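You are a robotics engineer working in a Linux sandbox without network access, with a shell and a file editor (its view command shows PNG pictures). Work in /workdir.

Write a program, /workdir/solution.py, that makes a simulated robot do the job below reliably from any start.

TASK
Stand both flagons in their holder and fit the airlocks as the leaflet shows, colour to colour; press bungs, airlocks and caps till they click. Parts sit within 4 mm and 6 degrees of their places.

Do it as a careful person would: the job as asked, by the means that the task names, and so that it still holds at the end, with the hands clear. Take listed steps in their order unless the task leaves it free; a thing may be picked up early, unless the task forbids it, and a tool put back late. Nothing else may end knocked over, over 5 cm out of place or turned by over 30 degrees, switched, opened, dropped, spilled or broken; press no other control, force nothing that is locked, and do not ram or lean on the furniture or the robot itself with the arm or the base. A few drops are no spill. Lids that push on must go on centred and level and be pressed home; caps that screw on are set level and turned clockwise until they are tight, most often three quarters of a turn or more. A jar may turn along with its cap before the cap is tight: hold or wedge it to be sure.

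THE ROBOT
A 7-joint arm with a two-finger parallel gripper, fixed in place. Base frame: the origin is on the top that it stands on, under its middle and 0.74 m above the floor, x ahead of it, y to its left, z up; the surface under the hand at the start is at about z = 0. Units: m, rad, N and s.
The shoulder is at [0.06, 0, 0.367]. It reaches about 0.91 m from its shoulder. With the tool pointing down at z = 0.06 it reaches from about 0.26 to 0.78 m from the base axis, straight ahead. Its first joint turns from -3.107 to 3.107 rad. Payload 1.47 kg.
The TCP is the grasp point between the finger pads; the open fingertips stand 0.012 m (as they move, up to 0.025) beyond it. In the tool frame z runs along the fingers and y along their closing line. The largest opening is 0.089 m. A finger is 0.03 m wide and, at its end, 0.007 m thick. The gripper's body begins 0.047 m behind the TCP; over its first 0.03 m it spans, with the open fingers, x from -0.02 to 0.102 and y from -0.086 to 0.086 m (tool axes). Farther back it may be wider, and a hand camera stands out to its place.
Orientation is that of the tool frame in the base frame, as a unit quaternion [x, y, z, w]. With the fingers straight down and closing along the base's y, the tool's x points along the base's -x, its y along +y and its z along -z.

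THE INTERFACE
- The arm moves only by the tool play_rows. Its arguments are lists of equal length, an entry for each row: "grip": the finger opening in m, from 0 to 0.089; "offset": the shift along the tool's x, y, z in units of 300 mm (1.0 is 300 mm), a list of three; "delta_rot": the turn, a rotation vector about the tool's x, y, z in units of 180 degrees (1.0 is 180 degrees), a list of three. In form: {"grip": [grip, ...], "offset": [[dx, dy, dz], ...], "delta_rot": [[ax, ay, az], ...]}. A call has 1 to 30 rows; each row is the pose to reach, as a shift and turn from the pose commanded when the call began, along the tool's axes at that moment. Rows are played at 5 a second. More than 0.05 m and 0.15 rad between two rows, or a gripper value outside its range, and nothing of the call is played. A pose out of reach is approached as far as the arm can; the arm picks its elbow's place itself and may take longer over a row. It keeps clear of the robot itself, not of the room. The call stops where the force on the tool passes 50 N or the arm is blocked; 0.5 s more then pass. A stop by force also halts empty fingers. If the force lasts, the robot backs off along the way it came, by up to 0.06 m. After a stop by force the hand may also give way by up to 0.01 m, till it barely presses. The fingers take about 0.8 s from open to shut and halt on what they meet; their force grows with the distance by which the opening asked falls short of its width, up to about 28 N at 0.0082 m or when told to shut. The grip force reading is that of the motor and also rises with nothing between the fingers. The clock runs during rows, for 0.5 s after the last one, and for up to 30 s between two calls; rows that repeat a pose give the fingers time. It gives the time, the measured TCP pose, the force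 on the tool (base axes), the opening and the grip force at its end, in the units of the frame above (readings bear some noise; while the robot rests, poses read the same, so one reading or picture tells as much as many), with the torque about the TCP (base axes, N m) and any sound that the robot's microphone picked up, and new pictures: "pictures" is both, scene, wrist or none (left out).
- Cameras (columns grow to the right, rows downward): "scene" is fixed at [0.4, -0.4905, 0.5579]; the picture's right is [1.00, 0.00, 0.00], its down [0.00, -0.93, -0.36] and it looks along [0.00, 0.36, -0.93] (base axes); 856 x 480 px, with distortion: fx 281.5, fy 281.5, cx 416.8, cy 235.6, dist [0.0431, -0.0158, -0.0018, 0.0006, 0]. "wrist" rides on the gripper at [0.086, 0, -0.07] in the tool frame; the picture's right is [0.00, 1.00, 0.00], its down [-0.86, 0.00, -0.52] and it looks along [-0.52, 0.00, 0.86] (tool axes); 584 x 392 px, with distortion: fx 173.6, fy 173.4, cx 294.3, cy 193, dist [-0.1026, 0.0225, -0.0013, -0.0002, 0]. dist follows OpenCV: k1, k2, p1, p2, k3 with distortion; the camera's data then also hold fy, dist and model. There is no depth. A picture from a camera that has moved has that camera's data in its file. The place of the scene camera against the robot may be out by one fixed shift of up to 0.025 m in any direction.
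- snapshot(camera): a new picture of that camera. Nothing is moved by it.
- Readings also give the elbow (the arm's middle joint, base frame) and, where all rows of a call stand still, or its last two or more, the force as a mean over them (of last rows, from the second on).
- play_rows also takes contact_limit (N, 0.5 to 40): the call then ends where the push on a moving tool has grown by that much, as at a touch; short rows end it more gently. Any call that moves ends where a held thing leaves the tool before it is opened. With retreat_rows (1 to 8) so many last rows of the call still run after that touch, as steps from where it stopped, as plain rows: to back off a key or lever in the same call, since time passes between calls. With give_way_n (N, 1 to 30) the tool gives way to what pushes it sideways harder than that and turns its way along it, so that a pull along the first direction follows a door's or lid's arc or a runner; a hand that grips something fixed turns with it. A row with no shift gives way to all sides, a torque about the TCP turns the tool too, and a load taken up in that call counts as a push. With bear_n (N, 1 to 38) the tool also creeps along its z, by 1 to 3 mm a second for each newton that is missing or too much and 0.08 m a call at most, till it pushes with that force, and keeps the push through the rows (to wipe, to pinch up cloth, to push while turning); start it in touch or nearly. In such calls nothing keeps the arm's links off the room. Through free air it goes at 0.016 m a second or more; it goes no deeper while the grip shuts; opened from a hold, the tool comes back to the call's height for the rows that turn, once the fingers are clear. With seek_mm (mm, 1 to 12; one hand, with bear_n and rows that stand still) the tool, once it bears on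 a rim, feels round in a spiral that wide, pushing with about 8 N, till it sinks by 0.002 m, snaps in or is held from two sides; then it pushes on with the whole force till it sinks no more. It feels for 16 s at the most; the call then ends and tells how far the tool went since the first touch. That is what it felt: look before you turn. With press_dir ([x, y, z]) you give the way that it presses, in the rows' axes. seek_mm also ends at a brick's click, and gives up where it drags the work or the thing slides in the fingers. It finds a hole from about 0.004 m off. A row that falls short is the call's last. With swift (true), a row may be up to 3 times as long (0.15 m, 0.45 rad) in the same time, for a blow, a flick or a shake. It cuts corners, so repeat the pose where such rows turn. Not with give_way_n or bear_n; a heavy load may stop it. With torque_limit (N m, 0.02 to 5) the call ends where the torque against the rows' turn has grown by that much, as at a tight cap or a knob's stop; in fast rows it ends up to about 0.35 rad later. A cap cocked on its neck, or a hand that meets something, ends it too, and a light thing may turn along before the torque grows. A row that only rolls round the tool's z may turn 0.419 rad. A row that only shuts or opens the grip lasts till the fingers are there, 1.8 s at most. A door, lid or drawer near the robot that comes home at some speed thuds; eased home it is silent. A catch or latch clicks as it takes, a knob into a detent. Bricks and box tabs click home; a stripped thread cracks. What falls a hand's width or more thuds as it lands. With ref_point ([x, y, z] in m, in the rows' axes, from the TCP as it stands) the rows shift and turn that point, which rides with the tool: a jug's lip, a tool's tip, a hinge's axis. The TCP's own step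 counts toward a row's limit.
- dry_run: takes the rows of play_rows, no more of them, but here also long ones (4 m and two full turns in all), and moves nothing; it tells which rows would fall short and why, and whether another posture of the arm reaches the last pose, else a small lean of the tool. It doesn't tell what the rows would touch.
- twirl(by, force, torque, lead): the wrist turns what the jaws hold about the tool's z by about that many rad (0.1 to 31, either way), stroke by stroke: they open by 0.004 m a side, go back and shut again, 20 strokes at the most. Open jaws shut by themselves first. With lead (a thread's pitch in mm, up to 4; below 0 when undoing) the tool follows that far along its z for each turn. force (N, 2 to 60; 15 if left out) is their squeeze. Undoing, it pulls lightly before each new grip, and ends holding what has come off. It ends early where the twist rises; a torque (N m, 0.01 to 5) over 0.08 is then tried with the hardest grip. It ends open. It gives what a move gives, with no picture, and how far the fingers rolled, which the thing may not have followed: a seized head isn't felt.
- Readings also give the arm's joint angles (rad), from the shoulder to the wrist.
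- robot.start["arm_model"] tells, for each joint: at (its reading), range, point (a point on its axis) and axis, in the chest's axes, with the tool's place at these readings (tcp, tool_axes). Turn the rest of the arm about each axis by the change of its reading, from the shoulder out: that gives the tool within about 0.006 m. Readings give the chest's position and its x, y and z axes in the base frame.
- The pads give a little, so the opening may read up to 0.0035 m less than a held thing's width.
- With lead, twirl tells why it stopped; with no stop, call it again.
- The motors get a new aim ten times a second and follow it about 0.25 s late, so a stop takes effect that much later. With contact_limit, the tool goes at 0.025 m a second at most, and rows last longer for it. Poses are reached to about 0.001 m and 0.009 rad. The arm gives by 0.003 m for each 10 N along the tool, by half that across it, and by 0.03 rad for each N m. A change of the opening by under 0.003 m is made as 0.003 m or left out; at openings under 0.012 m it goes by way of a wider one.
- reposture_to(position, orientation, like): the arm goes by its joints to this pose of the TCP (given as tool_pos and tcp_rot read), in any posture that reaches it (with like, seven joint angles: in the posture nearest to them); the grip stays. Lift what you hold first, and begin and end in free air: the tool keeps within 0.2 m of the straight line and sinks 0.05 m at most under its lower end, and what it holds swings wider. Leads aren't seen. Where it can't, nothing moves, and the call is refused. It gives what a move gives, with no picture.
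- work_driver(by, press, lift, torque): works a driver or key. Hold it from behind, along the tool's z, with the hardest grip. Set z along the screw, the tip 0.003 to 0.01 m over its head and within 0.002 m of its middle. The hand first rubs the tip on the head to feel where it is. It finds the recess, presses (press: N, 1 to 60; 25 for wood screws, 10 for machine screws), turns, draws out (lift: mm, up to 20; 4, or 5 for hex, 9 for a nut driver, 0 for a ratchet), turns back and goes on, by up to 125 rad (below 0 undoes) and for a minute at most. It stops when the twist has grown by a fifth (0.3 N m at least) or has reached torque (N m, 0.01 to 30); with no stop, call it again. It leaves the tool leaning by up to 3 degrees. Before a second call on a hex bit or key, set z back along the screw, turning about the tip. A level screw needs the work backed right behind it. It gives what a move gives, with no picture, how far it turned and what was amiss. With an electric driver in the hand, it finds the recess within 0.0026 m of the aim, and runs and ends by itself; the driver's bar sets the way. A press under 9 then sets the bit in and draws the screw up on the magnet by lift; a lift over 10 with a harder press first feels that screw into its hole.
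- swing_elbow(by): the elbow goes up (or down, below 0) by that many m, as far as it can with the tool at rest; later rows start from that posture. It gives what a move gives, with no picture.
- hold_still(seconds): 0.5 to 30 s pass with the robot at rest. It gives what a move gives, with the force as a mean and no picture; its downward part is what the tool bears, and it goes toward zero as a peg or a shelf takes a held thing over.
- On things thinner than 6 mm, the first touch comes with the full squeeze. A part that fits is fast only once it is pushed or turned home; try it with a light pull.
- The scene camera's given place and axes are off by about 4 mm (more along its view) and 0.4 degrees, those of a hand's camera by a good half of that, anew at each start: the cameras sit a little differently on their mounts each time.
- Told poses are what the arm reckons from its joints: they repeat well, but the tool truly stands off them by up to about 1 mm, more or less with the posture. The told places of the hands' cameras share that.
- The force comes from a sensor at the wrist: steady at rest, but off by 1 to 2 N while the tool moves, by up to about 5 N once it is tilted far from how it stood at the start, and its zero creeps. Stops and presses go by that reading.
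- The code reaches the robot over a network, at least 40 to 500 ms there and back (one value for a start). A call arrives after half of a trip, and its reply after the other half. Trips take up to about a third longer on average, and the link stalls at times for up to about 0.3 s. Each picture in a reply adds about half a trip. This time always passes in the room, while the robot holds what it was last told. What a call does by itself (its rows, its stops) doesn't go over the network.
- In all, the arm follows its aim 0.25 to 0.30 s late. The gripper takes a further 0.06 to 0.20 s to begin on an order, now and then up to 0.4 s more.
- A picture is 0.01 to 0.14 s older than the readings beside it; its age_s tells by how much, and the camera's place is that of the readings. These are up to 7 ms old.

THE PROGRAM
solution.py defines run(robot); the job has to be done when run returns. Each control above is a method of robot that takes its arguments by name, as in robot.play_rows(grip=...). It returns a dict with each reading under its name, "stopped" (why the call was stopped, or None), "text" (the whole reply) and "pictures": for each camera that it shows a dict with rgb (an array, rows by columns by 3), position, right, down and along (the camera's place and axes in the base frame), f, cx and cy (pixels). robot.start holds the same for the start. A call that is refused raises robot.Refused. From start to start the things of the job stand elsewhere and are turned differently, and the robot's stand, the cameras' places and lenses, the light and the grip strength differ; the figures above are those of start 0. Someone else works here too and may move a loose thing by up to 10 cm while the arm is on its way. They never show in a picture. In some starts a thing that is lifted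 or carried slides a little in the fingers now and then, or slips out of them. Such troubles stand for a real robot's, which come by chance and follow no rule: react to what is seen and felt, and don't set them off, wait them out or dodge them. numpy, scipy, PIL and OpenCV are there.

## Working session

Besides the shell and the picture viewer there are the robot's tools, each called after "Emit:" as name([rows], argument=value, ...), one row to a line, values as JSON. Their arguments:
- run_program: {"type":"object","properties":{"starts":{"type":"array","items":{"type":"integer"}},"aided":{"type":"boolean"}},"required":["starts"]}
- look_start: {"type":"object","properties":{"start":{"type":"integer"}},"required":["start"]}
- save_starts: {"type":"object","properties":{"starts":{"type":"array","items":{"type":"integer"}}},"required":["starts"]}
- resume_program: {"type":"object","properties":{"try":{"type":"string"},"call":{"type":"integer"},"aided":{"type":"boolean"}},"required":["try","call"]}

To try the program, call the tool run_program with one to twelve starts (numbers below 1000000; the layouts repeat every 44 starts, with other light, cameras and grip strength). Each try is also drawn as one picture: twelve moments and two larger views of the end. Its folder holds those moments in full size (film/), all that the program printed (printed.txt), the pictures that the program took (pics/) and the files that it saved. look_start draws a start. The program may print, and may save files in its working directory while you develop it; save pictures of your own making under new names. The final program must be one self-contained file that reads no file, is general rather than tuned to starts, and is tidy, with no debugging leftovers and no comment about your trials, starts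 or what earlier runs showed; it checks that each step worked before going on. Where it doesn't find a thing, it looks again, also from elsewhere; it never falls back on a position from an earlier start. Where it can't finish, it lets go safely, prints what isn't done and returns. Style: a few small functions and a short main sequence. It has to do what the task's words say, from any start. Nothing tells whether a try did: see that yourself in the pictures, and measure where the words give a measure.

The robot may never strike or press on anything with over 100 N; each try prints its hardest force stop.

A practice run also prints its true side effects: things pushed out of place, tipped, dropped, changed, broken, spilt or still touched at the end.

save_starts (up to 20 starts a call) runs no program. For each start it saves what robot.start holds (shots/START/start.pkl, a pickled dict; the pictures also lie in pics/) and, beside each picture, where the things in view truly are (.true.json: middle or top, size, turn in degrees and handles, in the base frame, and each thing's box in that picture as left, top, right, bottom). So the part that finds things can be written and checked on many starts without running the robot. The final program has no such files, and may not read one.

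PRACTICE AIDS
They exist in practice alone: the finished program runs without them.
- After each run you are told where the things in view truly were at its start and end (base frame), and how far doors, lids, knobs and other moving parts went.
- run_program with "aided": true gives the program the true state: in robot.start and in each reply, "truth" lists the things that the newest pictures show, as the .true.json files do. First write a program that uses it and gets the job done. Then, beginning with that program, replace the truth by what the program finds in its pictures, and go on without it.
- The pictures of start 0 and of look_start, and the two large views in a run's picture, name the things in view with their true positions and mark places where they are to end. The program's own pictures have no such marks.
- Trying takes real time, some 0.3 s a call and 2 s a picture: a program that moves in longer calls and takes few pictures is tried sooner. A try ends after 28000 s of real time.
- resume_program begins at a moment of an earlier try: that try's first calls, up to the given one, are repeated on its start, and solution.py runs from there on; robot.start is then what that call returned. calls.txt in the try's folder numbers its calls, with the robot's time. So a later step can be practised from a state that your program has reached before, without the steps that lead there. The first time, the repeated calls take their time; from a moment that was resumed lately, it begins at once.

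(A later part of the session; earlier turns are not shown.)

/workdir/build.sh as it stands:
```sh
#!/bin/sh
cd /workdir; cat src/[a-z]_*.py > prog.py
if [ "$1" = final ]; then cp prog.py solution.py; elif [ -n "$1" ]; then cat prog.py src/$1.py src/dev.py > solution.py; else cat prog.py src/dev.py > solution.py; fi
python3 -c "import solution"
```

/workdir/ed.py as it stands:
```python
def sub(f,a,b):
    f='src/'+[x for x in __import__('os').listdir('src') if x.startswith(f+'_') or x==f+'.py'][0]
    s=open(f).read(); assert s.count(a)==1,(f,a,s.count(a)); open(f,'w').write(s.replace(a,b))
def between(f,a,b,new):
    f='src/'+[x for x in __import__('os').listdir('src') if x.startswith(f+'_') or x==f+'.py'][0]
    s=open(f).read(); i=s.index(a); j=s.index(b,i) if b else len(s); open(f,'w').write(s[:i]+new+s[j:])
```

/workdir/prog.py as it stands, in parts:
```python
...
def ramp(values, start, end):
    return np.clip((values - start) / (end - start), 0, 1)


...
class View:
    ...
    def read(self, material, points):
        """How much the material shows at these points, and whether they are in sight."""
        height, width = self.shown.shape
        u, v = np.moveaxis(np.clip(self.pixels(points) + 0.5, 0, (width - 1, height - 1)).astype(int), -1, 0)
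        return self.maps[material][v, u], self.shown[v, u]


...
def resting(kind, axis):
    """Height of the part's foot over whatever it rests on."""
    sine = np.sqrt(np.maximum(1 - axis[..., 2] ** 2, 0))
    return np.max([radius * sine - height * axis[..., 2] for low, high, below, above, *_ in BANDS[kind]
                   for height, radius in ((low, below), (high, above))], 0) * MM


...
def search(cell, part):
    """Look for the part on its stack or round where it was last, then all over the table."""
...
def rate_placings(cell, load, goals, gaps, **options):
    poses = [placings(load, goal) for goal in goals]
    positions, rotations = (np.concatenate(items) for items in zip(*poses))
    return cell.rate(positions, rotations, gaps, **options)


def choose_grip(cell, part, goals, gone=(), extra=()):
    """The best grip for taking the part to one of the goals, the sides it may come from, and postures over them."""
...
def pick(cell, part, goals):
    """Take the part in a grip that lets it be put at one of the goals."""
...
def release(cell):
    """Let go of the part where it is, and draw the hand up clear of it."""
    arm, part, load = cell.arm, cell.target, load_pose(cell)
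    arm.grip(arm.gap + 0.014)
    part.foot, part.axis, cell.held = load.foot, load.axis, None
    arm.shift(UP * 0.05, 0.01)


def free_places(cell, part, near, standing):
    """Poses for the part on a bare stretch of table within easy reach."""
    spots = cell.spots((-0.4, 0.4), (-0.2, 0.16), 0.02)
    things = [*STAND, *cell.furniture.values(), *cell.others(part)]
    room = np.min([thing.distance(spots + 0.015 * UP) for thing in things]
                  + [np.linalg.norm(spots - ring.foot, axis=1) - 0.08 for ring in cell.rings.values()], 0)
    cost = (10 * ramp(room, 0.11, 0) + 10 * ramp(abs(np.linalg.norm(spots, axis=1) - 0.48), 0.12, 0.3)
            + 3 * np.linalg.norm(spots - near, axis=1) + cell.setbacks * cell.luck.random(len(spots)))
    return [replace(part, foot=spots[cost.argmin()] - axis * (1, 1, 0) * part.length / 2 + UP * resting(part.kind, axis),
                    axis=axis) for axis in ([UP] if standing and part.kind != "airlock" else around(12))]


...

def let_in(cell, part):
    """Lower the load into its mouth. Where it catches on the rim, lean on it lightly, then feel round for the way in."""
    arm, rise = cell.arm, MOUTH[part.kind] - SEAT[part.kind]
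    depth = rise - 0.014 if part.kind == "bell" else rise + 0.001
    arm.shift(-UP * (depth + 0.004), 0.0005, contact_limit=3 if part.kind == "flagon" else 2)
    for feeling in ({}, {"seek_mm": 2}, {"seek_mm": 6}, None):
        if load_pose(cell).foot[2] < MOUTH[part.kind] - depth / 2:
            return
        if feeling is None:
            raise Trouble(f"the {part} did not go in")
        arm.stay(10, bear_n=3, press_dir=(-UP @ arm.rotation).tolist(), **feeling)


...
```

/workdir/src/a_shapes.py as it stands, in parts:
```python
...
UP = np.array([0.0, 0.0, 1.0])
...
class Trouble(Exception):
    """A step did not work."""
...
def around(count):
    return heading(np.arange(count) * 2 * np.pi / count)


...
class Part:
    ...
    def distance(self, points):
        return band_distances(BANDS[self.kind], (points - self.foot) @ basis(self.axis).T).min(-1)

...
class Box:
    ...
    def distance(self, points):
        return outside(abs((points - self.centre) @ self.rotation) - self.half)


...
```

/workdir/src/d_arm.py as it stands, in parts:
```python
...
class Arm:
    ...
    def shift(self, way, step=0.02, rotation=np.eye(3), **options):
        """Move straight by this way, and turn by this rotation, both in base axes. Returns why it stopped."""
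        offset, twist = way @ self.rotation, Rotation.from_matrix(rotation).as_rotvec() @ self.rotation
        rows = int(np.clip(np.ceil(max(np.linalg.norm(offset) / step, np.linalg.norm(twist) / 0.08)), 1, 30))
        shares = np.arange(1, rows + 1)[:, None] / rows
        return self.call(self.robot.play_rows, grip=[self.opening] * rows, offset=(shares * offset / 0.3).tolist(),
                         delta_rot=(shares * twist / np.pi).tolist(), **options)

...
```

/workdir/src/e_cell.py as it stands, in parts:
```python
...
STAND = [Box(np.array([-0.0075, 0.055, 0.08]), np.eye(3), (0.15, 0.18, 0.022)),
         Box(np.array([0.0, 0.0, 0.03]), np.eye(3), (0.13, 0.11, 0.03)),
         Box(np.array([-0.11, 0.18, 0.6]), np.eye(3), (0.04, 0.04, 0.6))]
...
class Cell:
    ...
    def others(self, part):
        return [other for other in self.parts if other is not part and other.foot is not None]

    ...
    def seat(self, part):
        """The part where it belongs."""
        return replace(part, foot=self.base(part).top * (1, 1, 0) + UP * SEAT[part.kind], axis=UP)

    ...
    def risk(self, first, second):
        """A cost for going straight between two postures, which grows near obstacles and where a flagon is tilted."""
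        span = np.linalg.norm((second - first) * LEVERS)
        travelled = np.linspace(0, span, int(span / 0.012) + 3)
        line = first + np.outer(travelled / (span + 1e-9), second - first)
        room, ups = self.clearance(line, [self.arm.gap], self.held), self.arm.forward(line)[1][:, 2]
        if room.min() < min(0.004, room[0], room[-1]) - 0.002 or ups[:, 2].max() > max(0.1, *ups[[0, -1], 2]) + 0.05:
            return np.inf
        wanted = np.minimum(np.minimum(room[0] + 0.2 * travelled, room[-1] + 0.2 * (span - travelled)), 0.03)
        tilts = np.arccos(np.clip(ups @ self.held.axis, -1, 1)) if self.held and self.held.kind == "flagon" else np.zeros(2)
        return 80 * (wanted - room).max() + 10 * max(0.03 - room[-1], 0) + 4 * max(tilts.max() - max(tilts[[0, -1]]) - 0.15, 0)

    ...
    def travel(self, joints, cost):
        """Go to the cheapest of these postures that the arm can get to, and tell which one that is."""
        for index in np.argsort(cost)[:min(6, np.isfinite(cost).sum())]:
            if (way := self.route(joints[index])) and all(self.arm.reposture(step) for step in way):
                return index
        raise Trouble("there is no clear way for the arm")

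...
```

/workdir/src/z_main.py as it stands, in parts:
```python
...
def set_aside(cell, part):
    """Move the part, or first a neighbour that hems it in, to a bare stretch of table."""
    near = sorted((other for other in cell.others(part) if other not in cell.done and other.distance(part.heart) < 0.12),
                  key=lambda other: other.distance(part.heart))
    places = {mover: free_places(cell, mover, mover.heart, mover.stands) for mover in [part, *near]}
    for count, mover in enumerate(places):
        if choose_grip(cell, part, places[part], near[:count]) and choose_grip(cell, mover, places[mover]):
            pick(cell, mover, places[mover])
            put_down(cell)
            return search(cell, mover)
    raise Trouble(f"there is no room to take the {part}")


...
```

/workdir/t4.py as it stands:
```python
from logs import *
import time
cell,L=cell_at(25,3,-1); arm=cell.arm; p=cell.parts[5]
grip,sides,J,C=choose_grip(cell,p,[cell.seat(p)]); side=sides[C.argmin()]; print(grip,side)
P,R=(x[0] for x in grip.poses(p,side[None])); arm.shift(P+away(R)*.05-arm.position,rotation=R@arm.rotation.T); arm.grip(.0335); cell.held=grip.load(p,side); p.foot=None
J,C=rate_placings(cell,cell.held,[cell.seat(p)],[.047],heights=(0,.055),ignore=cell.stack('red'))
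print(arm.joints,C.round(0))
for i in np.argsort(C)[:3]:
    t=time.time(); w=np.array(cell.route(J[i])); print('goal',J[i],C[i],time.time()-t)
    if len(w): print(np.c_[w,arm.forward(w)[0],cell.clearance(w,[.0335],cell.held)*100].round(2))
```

```bash
cd /workdir && cat src/b_vision.py src/c_fit.py
```

```text
# ---------------------------------------------------------------- seeing

def ramp(values, start, end):
    return np.clip((values - start) / (end - start), 0, 1)


def hues(rgb):
    """Redness, yellowness and brightness, as logarithms."""
    red, green, blue = np.moveaxis(np.log(cv2.GaussianBlur(rgb.astype(np.float32), (0, 0), 0.5) + 4), -1, 0)
    return np.stack([red - green, green - blue, (red + green + blue) / 3], -1)


def table_hue(picture):
    values = hues(picture["rgb"]).reshape(-1, 3)
    return np.median(values[((values > (0.05, 0.08, 3.3)) & (values < (0.35, 0.35, 5.2))).all(1)], 0)


class View:
    """A picture, its camera, and a map for each material, judged against the colour of the table."""

    def __init__(self, picture, table, mount):
        self.picture, self.mount = picture, mount
        self.rgb = picture["rgb"].astype(np.float32)
        self.shown = np.pad(np.ones(np.subtract(self.rgb.shape[:2], 8), np.uint8), 4)
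        redness, yellowness, light = np.moveaxis(hues(picture["rgb"]) - table, -1, 0)
        warmth, not_green = redness - yellowness, ramp(redness, -0.35, -0.2)
        red, yellow = ramp(warmth, 0.18, 0.34), ramp(warmth, -0.18, -0.36) * not_green
        glass = ramp(redness, -0.05, -0.11) * ramp(light, -0.6, -0.3) * ramp(warmth, -0.36, -0.18)
        brown = ramp(redness, 0.07, 0.15) * (1 - red) * (1 - yellow)
        self.maps = dict(red=red, yellow=yellow, glass=glass, brown=brown, white=glass * ramp(light, -0.2, 0.2),
                         light=light,
                         dark=ramp(light - cv2.blur(cv2.dilate(light, np.ones((9, 9))), (5, 5)), -0.2, -0.6),
                         wood=ramp(yellowness, 0.05, 0.12) * (1 - yellow),
                         reddish=ramp(warmth, 0.07, 0.22), yellowish=ramp(warmth, -0.1, -0.25) * not_green)

    def camera(self):
        """The camera's place and axes, corrected for how it sits on its mount."""
        axes = np.column_stack([self.picture[name] for name in ("right", "down", "along")])
        return self.picture["position"] + axes @ self.mount[:3], axes @ turn(self.mount[3:])

    def pixels(self, points):
        (eye, axes), lens = self.camera(), self.picture
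        x, y, z = np.moveaxis((points - eye) @ axes, -1, 0)
        z = np.maximum(z, 0.4 * np.hypot(x, y) + 1e-6)
        x, y = x / z, y / z
        (k1, k2, p1, p2, k3), r = lens["dist"], x * x + y * y
        gain = 1 + r * (k1 + r * (k2 + r * k3))
        return np.stack([lens["cx"] + lens["f"] * (x * gain + 2 * p1 * x * y + p2 * (r + 2 * x * x)),
                         lens["cy"] + lens["fy"] * (y * gain + 2 * p2 * x * y + p1 * (r + 2 * y * y))], -1)

    def without(self, blocks):
        """The same view with whatever these blocks of points cover left out."""
        view = copy(self)
        view.shown = self.shown.copy()
        for block in blocks:
            hull = cv2.convexHull(self.pixels(block).round().astype(np.int32))
            cv2.fillConvexPoly(view.shown, hull, 0)
            cv2.polylines(view.shown, [hull], True, 0, 5)
        return view

    def read(self, material, points):
        """How much the material shows at these points, and whether they are in sight."""
        height, width = self.shown.shape
        u, v = np.moveaxis(np.clip(self.pixels(points) + 0.5, 0, (width - 1, height - 1)).astype(int), -1, 0)
        return self.maps[material][v, u], self.shown[v, u]


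def shade(material, colour):
    shades = {"tint": ("yellow", "red"), "tinge": ("yellowish", "reddish"), "brew": ("yellow", "brown")}
    return shades[material][COLOURS.index(colour)] if material in shades else material


def agreement(views, probes):
    """Score from 0 to 1 for each guess. probes(view) yields: material, if it should show, points, their weight."""
    total = count = 0
    for view in views:
        eye, rows = view.camera()[0], []
        for material, wanted, points, weight in probes(view):
            value, seen = view.read(material, points)
            seen = seen * (weight / np.linalg.norm(points[:, 0] - eye, axis=-1))[:, None]
            rows.append(((seen * (value if wanted else 1 - value)).mean(1), seen.mean(1)))
        total, count = total + np.array(rows)[:, 0], count + np.array(rows)[:, 1]
    return np.exp(np.log((total + 0.05) / (count + 0.2)).mean(0))


def showing(views, material, points):
    return agreement(views, lambda view: [(material, True, points[:, None], 1)])


def best_pose(views, probes, spots, angles):
    """Score, spot and turn with which the probes (material, if it should show, points) fit the pictures best."""
    best = 0, None, None
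    for rotation in turn(np.outer(angles, UP)) if len(spots) else ():
        scores = agreement(views, lambda view: [(material, wanted, spots[:, None] + points @ rotation.T, 1)
                                                for material, wanted, points in probes])
        if scores.max() > best[0]:
            best = scores.max(), spots[scores.argmax()], rotation
    return best


@cache
def stencil(kind, samples=24):
    """For each material: points seen on it and just beside it, from every ten degrees off the axis."""
    bands = opaque(kind)
    length, radius = max(band[1] for band in bands), max(band[2] for band in bands)
    half = np.hypot(length / 2, radius) + 8
    line, step = np.linspace(-half, half, 56, retstep=True)
    groups = {(band[5], wanted): (np.zeros((19, samples, 3)), np.zeros(19))
              for band in bands for wanted in (True, False) if wanted or band[5] not in ("dark", "glass")}
    for index, angle in enumerate(np.radians(np.arange(0, 181, 10))):
        cube = (np.stack(np.meshgrid(line, line, -line, indexing="ij"), -1) @ turn([0, -angle, 0]) + UP * length / 2) * MM
        inside = band_distances(bands, cube) <= 0
        gap, nearest = distance_transform_edt(~inside.any((2, 3)), step, return_indices=True)
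        depth = inside.any(3).argmax(2)[tuple(nearest)]
        rows, columns = np.indices(depth.shape)
        names = np.array([band[5] for band in bands])[inside[rows, columns, depth].argmax(2)][tuple(nearest)]
        for (material, wanted), (points, weight) in groups.items():
            region = (names == material) & ((gap == 0) if wanted else (gap > 2) & (gap < 4 + 1.5 * step))
            found = cube[rows, columns, depth][region]
            if len(found) > 3:
                points[index], weight[index] = found[np.linspace(0, len(found) - 1, samples).astype(int)], 1
    return groups


def match(views, part, feet, axes, every=1):
    """How well each of these poses of the part agrees with the colours in the pictures."""
    def probes(view):
        toward = unit(view.camera()[0] - feet - axes * HEART[part.kind][0] * MM)
        index = np.round(np.degrees(np.arccos(np.clip((toward * axes).sum(1), -1, 1))) / 10).astype(int)
        frames = basis(axes, toward)
        for (material, wanted), (points, weight) in stencil(part.kind).items():
            yield (shade(material, part.colour), wanted, feet[:, None] + points[index, every // 2::every] @ frames,
                   weight[index])
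    return agreement(views, probes)


def likeness(views, part):
    return match(views, part, part.foot[None], part.axis[None])[0]


def lightness(views, part, height, radius):
    """Mean lightness on this circle round the part's axis."""
    points = part.at(height) + around(16) @ basis(part.axis) * radius
    values, seen = np.hstack([view.read("light", points) for view in views])
    return values @ seen / max(seen.sum(), 1)


def hollowness(views, part):
    """How much darker than its wall the top of a bell or cap looks. A top that isn't seen gets a middling value."""
    radius = BANDS[part.kind][0][2] * MM
    facing = [view for view in views if unit(view.camera()[0] - part.top) @ part.axis > 0.3]
    if not facing:
        return 0.2
    wall = max(lightness(views, part, height, radius - 0.0012) for height in (part.length / 2, part.length))
    return wall - lightness(facing, part, part.length, radius / 2)


def resting(kind, axis):
    """Height of the part's foot over whatever it rests on."""
    sine = np.sqrt(np.maximum(1 - axis[..., 2] ** 2, 0))
    return np.max([radius * sine - height * axis[..., 2] for low, high, below, above, *_ in BANDS[kind]
                   for height, radius in ((low, below), (high, above))], 0) * MM


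def candidates(views, part, spots, stances, count=5):
    """The best separate poses of the part, with its heart over these spots, in these stances (axis, floor)."""
    height, material = HEART[part.kind]
    core = around(6) * 0.041 if part.kind == "ring" else np.zeros((1, 3))

    @cache
    def seeds(level):
        hearts = spots * (1, 1, 0) + UP * level
        score = agreement(views, lambda view: [(shade(material, part.colour), True, hearts[:, None] + core, 1)])
        return hearts[score > 0.5]

    feet = [seeds(round(floor + resting(part.kind, axis) + axis[2] * height * MM, 3)) - axis * height * MM
            for axis, floor in stances]
    axes = np.repeat([axis for axis, _ in stances], [len(group) for group in feet], 0)
    feet, found = np.vstack(feet), []
    likely = np.argsort(-match(views, part, feet, axes, every=6))[:1000]
    feet, axes = feet[likely], axes[likely]
    scores = match(views, part, feet, axes)
    while len(found) < count and scores.max(initial=0) > 0.3:
        found.append(replace(part, foot=feet[scores.argmax()], axis=axes[scores.argmax()]))
        scores[(np.linalg.norm(feet + axes * height * MM - found[-1].heart, axis=1) < 0.025)] = 0
    return found


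def outline(part, eye):
    """The part's edges that show from the eye: points counted from its foot, directions, the band on each side."""
    bands, frame = opaque(part.kind), basis(part.axis, eye - part.foot)
    local, length = frame @ (eye - part.foot), max(band[1] for band in bands)
    walls = [band for band in bands if band[5] != "dark"]
    corners = [(band[2], height, band[5]) for band in walls for height in band[:2]]
    circles = {corner[:2] for corner in corners if corners.count(corner) == 1}
    circles |= {(band[4], height) for band in walls for height in band[:2] if band[4] and height in (0, length)}
    pieces = []
    for radius, height in sorted(circles):
        spokes = around(int(12 + 1.2 * radius))
        pieces.append(np.c_[(spokes * radius + UP * height) * MM, np.cross(UP, spokes)])
    for (low, high, radius, *_), side in product(walls, (1, -1)):
        if radius * MM < local[0]:
            spoke = heading(side * np.arccos(radius * MM / local[0]))
            pieces += [np.r_[(spoke * radius + UP * height) * MM, UP][None] for height in np.arange(low + 1, high, 2.5)]
    points, tangents = np.hsplit(np.vstack(pieces), 2)
    rays, depths = unit(points - local), np.arange(-70, 70, 1.5)[:, None] * MM
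    free = band_distances(bands, points[:, None] + rays[:, None] * depths[:46]).min((1, 2)) > -0.3 * MM
    points, tangents, rays = points[free], tangents[free], rays[free]
    beside = points[:, None] + unit(np.cross(rays, tangents))[:, None] * [[-MM], [MM]]
    hits = (band_distances(bands, beside[:, :, None] + rays[:, None, None] * depths) < 0.4 * MM).reshape(len(rays), 2, -1)
    return points @ frame, tangents @ frame, np.where(hits.any(2), hits.argmax(2) % len(bands), -1)


def nearest_edges(view, part, points, tangents, sides, reach):
    """For each point: the pixel of a fitting edge near it, the direction across that edge, and how clear it is."""
    pixels = view.pixels(points)
    along = unit(view.pixels(points + 0.1 * MM * tangents) - pixels)
    across, steps = along[:, ::-1] * (-1, 1), np.arange(-reach - 2, reach + 2.1, 0.25)
    lines = pixels[:, None] + across[:, None] * steps[:, None]

    def sample(image, shift=0.0):
        return cv2.remap(image, (lines + shift * along[:, None]).astype(np.float32), None, cv2.INTER_CUBIC)

    shown = np.clip([sample(view.maps[shade(band[5], part.colour)]) for band in opaque(part.kind)], 0, 1)
    shown = shown[np.where(sides < 0, sides[:, ::-1], sides), np.arange(len(points))[:, None]]
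    shown = np.where(sides[..., None] < 0, 1 - shown, shown)
    fitting = 0.15 + shown[:, 0, :-14] * shown[:, 1, 14:]
    colours = sample(view.rgb, -0.7) + sample(view.rgb) + sample(view.rgb, 0.7)
    slope = np.linalg.norm(gaussian_filter1d(colours, 2.5, axis=1, order=1), axis=2)
    before, here, after = slope[:, 6:-8], slope[:, 7:-7], slope[:, 8:-6]
    steps = steps[7:-7] + np.clip(0.125 * (before - after) / np.minimum(before - 2 * here + after, -1e-9), -0.2, 0.2)
    strength = ((here >= before) & (here > after)) * fitting * here ** 2 / (here ** 2 + 60)
    best = np.arange(len(points)), (strength * here ** 0.5 * np.exp(-(steps / reach) ** 2)).argmax(1)
    return pixels + across * steps[best][:, None], across, strength[best]


def align(views, parts, leeway, calibrate=False):
    """Shift and tilt the parts till their outlines lie on edges in the pictures; returns the share that does.

    leeway tells how far heart and axis may plausibly go along x, y and z."""
    firsts, mount = [replace(part) for part in parts], views[0].mount
    scale = np.r_[np.tile(leeway, len(parts)), [0.006] * 3 * calibrate, [0.01] * 3 * calibrate]
    changes = np.zeros(len(scale))

    def misfits(changes):
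        steps = (changes * scale).reshape(-1, 2, 3)
        if calibrate:
            mount[:] = steps[-1].ravel()
        for part, first, (shift, lean) in zip(parts, firsts, steps):
            part.axis = unit(first.axis + lean)
            part.foot = part.foot + first.heart + shift - part.heart
        return [((view.pixels(part.foot + points @ swing(axis, part.axis).T) - pixels) * across).sum(1)
                for view, part, axis, points, pixels, across, _ in marks]

    def costs(changes):
        return np.concatenate([changes] + [misfit / np.hypot(1, misfit * 2 / reach) * mark[-1] * 0.5
                                           for misfit, mark in zip(misfits(changes), marks)])

    for reach in (6, 4, 2.5, 1.5):
        marks = []
        for view, part in product(views, parts):
            points, tangents, sides = outline(part, view.camera()[0])
            seen = view.read("dark", part.foot + points)[1] > 0
            if seen.sum() > 10:
                marks.append((view, part, part.axis, points[seen], *nearest_edges(
                    view, part, part.foot + points[seen], tangents[seen], sides[seen], reach)))
        if not marks:
            return 0.0
        changes = least_squares(costs, changes, ftol=1e-3, max_nfev=10).x
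        left = misfits(changes)
    return np.mean(np.concatenate([(abs(misfit) < 0.7) * mark[-1] for misfit, mark in zip(left, marks)]))


def polish(views, part, leeway):
    """Try poses round the part's present one, and keep the one that fits the colours best."""
    noise = np.random.default_rng(0).normal(size=(5, 120, 2, 3)) * np.reshape(leeway, (2, 3))
    noise[:, 0] = 0
    for steps, size in zip(noise, (1, 0.7, 0.45, 0.25, 0.12)):
        axes = unit(part.axis + size * steps[:, 1])
        feet = part.heart + size * steps[:, 0] - axes * HEART[part.kind][0] * MM
        best = match(views, part, feet, axes).argmax()
        part.foot, part.axis = feet[best], axes[best]


FIXED = 1e-5
STANDING = (0.006, 0.006, FIXED, FIXED, FIXED, FIXED)
LYING = (0.006, 0.006, FIXED, 0.15, 0.15, FIXED)
FREE = (0.006, 0.006, 0.004, 0.15, 0.15, 0.15)
SURE = {"flagon": 0.08, "bung": 0.25, "airlock": 0.18, "bell": 0.32, "cap": 0.28}


def refine(views, part, leeway=None, roam=True):
    """Bring the part's pose into line with the pictures, and tell how well they show it there: over 1 is enough."""
    leeway = leeway or (STANDING if abs(part.axis[2]) > 0.9999 else FREE)
    if roam:
        polish(views, part, leeway)
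    return align(views, [part], leeway) * likeness(views, part) / SURE[part.kind]
```

```bash
cd /workdir && python3 - <<'E'
from ed import *
sub('e','return 80 * (wanted - room).max() + 10 * max(0.03 - room[-1], 0) + 4 * max(tilts.max() - max(tilts[[0, -1]]) - 0.15, 0)',
 'excess = np.maximum([(wanted - room).max(), 0.03 - room[-1], tilts.max() - tilts[[0, -1]].max() - 0.15], 0)\n        return excess @ (80, 10, 4)')
E
./build.sh && cat fake.py t_grip.py t_why.py; time timeout 300 python3 t4.py
```

```text
"kinematic stand-in for planning tests"
import pickle,numpy as np
from scipy.spatial.transform import Rotation
class Fake:
    class Refused(Exception): pass
    def __init__(s,n):
        s.start=pickle.load(open(f'shots/{n}/start.pkl','rb')); s.r=dict(s.start); s.n=0; s.r['text']=''; s.r['stopped']=None
    def reposture_to(s,position,orientation,like):
        s.n+=1; s.r=dict(s.r,tool_pos=position,tcp_rot=orientation,**{'joint angles':like}); return s.r
    def play_rows(s,grip,offset,delta_rot,**k):
        R=Rotation.from_quat(s.r['tcp_rot']); p=np.array(s.r['tool_pos'])+R.apply(np.array(offset[-1])*.3); R=R*Rotation.from_rotvec(np.array(delta_rot[-1])*np.pi)
        q=s.arm.inverse(p[None],R.as_matrix()[None],np.array([s.r['joint angles']]))[0][0]
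        s.r=dict(s.r,tool_pos=p,tcp_rot=R.as_quat(),finger_gap=grip[-1],**{'joint angles':q}); return s.r
from logs import *
import time,sys,prog
from fake import Fake
def d(p,c): return '%s%s:'%(p.colour[0],p.kind[:2])+('NONE' if not c else '%.0f%s%s%s/%.0f'%(np.degrees(c[0].lean),'+-'[c[0].flip<0],'t' if c[0].play<.012 else '','@%d'%(c[0].low*1e3) if p.kind=='airlock' else '',c[3].min()))
def pick(cell,p,goals):
    c=choose_grip(cell,p,goals); cell.target=p
    if not c or len(o)>12: o.append(d(p,c)); raise Trouble
    aside=bool(goals[0].foot[2]<.1) and p.kind!='flagon'
    if aside or c[3].min()>5 or p.kind=='airlock': o.append('['*aside+d(p,c)+']'*aside)
    cell.held=c[0].load(p,c[1][0]); p.foot=None; cell.near=c[0].poses(replace(p,foot=goals[0].foot),c[1][:1])[0][0]
def put_down(cell):
    p=cell.target; G=free_places(cell,p,cell.near,cell.held.axis[2]<-.6)
    cost=rate_placings(cell,cell.held,G,[.05],heights=(0,.03))[1]+[0 if choose_grip(cell,g,[cell.seat(p)]) else 30 for g in G]
    if not np.isfinite(cost.min()): o.append('NOPLACE'); raise Trouble
    g=G[cost.argmin()%len(G)]; p.foot,p.axis=g.foot,g.axis; cell.held=None
def search(cell,p):
    if p.foot is None: o.append('?'); p.foot,p.axis=free_places(cell,p,cell.centre,True)[0].foot,UP
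prog.pick=pick; prog.put_down=put_down; prog.search=search
def plan(cell):
    global o
    o=[]
    try:
        for p in cell.parts[2:]: make_room(cell,p)
        o.append('|')
        for p in cell.parts:
            fetch(cell,p); seat=cell.seat(p); p.foot,p.axis=seat.foot,UP; cell.done.append(p); cell.held=None
    except Trouble as t: o.append('FAIL %s'%t)
    return o
if __name__=='__main__':
  for s in map(int,sys.argv[1:]):
    cell=pickle.load(open(f'v/cell{s}.pkl','rb')); cell.arm=Arm(Fake(s)); t=time.time()
    r=plan(cell); print(s,'%.0fs'%(time.time()-t),*r,flush=True)
from logs import *
import time,sys
from fake import Fake
def why(cell,p,grip,side):
    P,R=grip.poses(p,side[None]); o=[]
    for h in (0,.09):
        q,miss=cell.arm.inverse(P+away(R)*h,R); sl=np.minimum(q-cell.arm.low,cell.arm.high-q)[0]
        if miss[0]>.001 or sl.min()<.1: return f'IK h{h} miss {miss[0]:.3f} j{sl.argmin()+1}'
        allt={**{f'stand{i}':b for i,b in enumerate(STAND)},**cell.furniture,**{'ring'+k:v for k,v in cell.rings.items()},**{str(x):x for x in cell.others(p)}}
        g=[grip.width,grip.width+grip.play]
        base=cell.clearance(q,g,ignore=list(allt.values())+[p])[0]
        if base<.005: o.append(f'table/col {base*1e3:.0f}')
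        for n,t in allt.items():
            r=cell.clearance(q,g,ignore=[x for x in allt.values() if x is not t]+[p])[0]
            if r<min(.005,base): o.append(f'{n} {r*1e3:.0f}')
    return ', '.join(o) or 'ok'
if __name__=='__main__':
  for s in starts(20):
    cell=pickle.load(open(f'v/cell{s}.pkl','rb')); cell.arm=Arm(Fake(s))
    for p in cell.parts:
        seat=cell.seat(p)
        if p.kind=='airlock' and not upright(p) and not choose_grip(cell,p,[seat]):
            print(s,p,p.heart,p.axis)
            for b,g in grips(p,seat):
                if g.play<.012 and g.low<.05 and g.flip==1 and round(np.degrees(g.lean)) in (45,90): print('    %.0f'%np.degrees(g.lean),why(cell,p,g,UP),'| place %.1f'%rate_placings(cell,g.load(p,UP),[seat],[g.width],heights=(0,.05),ignore=[p]+cell.stack(p.colour))[1].min())
        p.foot,p.axis=seat.foot,UP; cell.done.append(p)
Grip(low=0.04, width=0.034, lean=np.float64(1.5707963267948966), inset=np.float64(0.014), flip=1, play=0.01, manner='from the top') [0. 0. 1.]
[-1.226  0.114 -0.035  2.895 -0.006  0.107  0.184] [inf  3.  3.  3. inf inf inf inf inf inf inf inf inf inf inf inf inf  3. 10. inf inf inf inf inf]
goal [ 0.027  0.578  0.     2.051 -0.556  2.017  2.88 ] 3.2746128347413435 3.0836355686187744
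[[-0.81  0.14 -0.02  2.36 -0.    0.62  1.08  0.36 -0.33  0.17  3.2 ]
 [-0.39  0.17 -0.01  1.83 -0.    1.13  1.98  0.54 -0.21  0.33 21.68]
 [ 0.03  0.2   0.    1.3   0.    1.64  2.88  0.58  0.01  0.5  20.61]
 [ 0.03  0.39  0.    1.68 -0.28  1.83  2.88  0.45 -0.06  0.3  24.98]
 [ 0.03  0.58  0.    2.05 -0.56  2.02  2.88  0.3  -0.13  0.25  3.5 ]]
goal [ 0.157  0.489  0.     2.216 -0.676  1.92   2.874] 3.3593400958326374 2.4716591835021973
[[-0.88  0.16 -0.02  2.35 -0.    0.62  0.18  0.34 -0.35  0.17  4.  ]
 [-0.53  0.2   0.    1.8   0.    1.14  0.18  0.52 -0.27  0.32 22.79]
 [-0.18  0.28  0.    2.02 -0.35  1.58  1.49  0.38 -0.14  0.24  3.76]
 [ 0.17  0.36  0.    2.24 -0.69  2.01  2.8   0.29 -0.13  0.3   8.5 ]
 [ 0.16  0.49  0.    2.22 -0.68  1.92  2.87  0.29 -0.13  0.25  3.5 ]]
goal [-1.214  0.496  0.     2.203  0.667  1.927 -2.874] 3.4192072393975246 1.7171375751495361
[[-1.23 -0.14 -0.04  2.91 -0.03  0.34  0.2   0.15 -0.28  0.13  4.94]
 [-1.23 -0.05 -0.03  2.74  0.16  0.8  -0.52  0.15 -0.23  0.13  6.77]
 [-1.24  0.03 -0.02  2.56  0.35  1.25 -1.24  0.2  -0.18  0.17  5.38]
 [-1.24  0.12 -0.01  2.39  0.54  1.7  -1.96  0.25 -0.15  0.26  6.29]
 [-1.24  0.2   0.    2.22  0.73  2.15 -2.68  0.28 -0.14  0.37  9.5 ]
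 [-1.21  0.5   0.    2.2   0.67  1.93 -2.87  0.28 -0.14  0.25  3.23]]
real	0m9.138s
user	0m9.044s
sys	0m0.203s
```

```bash
cd /workdir && python3 - <<'E'
from ed import *
between('g','def free_places','def let_in','''def free_places(cell, part, near):
    """Groups of poses for the part on a bare stretch of table within easy reach: standing if it can, and lying."""
    spots = cell.spots((-0.4, 0.4), (-0.18, 0.16), 0.02)
    things = [*STAND, *cell.furniture.values(), *cell.others(part)]
    room = np.min([thing.distance(spots + 0.015 * UP) for thing in things]
                  + [np.linalg.norm(spots - ring.foot, axis=1) - 0.08 for ring in cell.rings.values()], 0)
    cost = (10 * ramp(room, 0.11, 0) + 10 * ramp(abs(np.linalg.norm(spots, axis=1) - 0.48), 0.12, 0.3)
            + 3 * np.linalg.norm(spots - near, axis=1) + cell.setbacks * cell.luck.random(len(spots)))
    return [[replace(part, foot=spots[cost.argmin()] - axis * (1, 1, 0) * part.length / 2 + UP * resting(part.kind, axis),
                     axis=axis) for axis in axes] for axes in [[UP]] * (part.kind != "airlock") + [around(12)]]


def put_down(cell):
    """Set the held part down on a bare stretch of table, turned so that it can be taken from there to its seat."""
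    arm, part, choices = cell.arm, cell.target, []
    for goals in free_places(cell, part, arm.position):
        joints, cost = rate_placings(cell, cell.held, goals, [arm.gap + 0.014], heights=(0, 0.06))
        if np.isfinite(cost).any():
            choices.append((joints, cost + [5 * goal.lies + 30 * (not choose_grip(cell, goal, [cell.seat(part)]))
                                            for goal in goals]))
    if not choices:
        raise Trouble(f"there is no room to put the {part} down")
    cell.travel(*(np.concatenate(items) for items in zip(*choices)))
    arm.shift(-UP * 0.07, 0.002, contact_limit=3)
    release(cell)


''')
between('z','    places = {mover','    raise Trouble(f"there is no room to take','''    own = free_places(cell, part, part.heart)
    for count, mover in enumerate([part, *near]):
        if any(choose_grip(cell, part, goals, near[:count]) for goals in own):
            for goals in free_places(cell, mover, mover.heart):
                if choose_grip(cell, mover, goals):
                    pick(cell, mover, goals)
                    put_down(cell)
                    return search(cell, mover)
''')
E
./build.sh; sed -n 1,20p src/z_main.py; nproc; free -g
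```

```text
# ---------------------------------------------------------------- the job

def set_aside(cell, part):
    """Move the part, or first a neighbour that hems it in, to a bare stretch of table."""
    near = sorted((other for other in cell.others(part) if other not in cell.done and other.distance(part.heart) < 0.12),
                  key=lambda other: other.distance(part.heart))
    own = free_places(cell, part, part.heart)
    for count, mover in enumerate([part, *near]):
        if any(choose_grip(cell, part, goals, near[:count]) for goals in own):
            for goals in free_places(cell, mover, mover.heart):
                if choose_grip(cell, mover, goals):
                    pick(cell, mover, goals)
                    put_down(cell)
                    return search(cell, mover)
    raise Trouble(f"there is no room to take the {part}")


def make_room(cell, part):
    """Move the part aside if it is in the flagons' way, or could not be taken once they stand."""
    towers = [replace(ring, kind="tower") for ring in cell.rings.values()]
2
               total        used        free      shared  buff/cache   available
Mem:               3           0           3           0           0           3
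Swap:              0           0           0
```

```bash
cd /workdir && python3 - <<'E'
s=open('t_grip.py').read()
a=s.index('def put_down'); b=s.index('def search')
s=s[:a]+'''def put_down(cell):
    p=cell.target; best=(np.inf,None)
    for G in free_places(cell,p,cell.near):
        cost=rate_placings(cell,cell.held,G,[.05],heights=(0,.06))[1]
        if np.isfinite(cost).any():
            cost=cost+[5*g.lies+(0 if choose_grip(cell,g,[cell.seat(p)]) else 30) for g in G]
            if cost.min()<best[0]: best=(cost.min(),G[cost.argmin()%len(G)])
    if best[1] is None: o.append('NOPLACE'); raise Trouble
    g=best[1]; p.foot,p.axis=g.foot,g.axis; cell.held=None
'''+s[b:].replace("free_places(cell,p,cell.centre,True)[0]","free_places(cell,p,cell.centre)[0][0]")
open('t_grip.py','w').write(s)
E
(timeout 550 python3 t_grip.py 0 3 7 13 15 22 > v/o1.txt 2>&1 &  timeout 550 python3 t_grip.py 23 24 25 27 42 2 9 > v/o2.txt 2>&1; wait); cat v/o1.txt v/o2.txt
```

```text
0 8s | yai:60+@40/2 rai:60+@40/6 ybe:45-t/7 ?
3 26s [yai:0+@37/14] | yai:60+@40/1 rai:90+t@40/11
7 18s [yai:52-@40/1] | rbu:30-/9 yai:60+@40/1 rai:15-@40/1
13 30s [yai:0-@37/10] [rai:52+@40/1] | yai:60+@40/0 rai:60+@40/0
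15 32s [yai:52+@40/1] [rai:90-@40/3] | yai:60+@40/0 rai:75-@40/0
22 21s [yai:90-t@-4/3] | yai:90-@40/2 rai:75-@54/3
23 26s [yai:90-t@40/8] | yai:75-@40/0 rai:60+@40/1 rca:15-/5
24 30s [yai:90-@-4/0] [rai:45-t@40/10] | yai:90-@40/2 rai:60-@40/0
25 23s [rai:90-@-4/1] | [yai:60+@2/1] yai:60+@40/2 rai:60-@40/1
27 10s | yai:60+@40/0 rai:75+@40/5
42 25s [rai:90+t@25/8] | yai:60+@40/1 rai:60-@40/1
2 17s [yai:90+@-4/3] | yai:60+@40/1 rai:60+@40/1
9 15s | yai:90+@40/0 rai:60+@54/3
```

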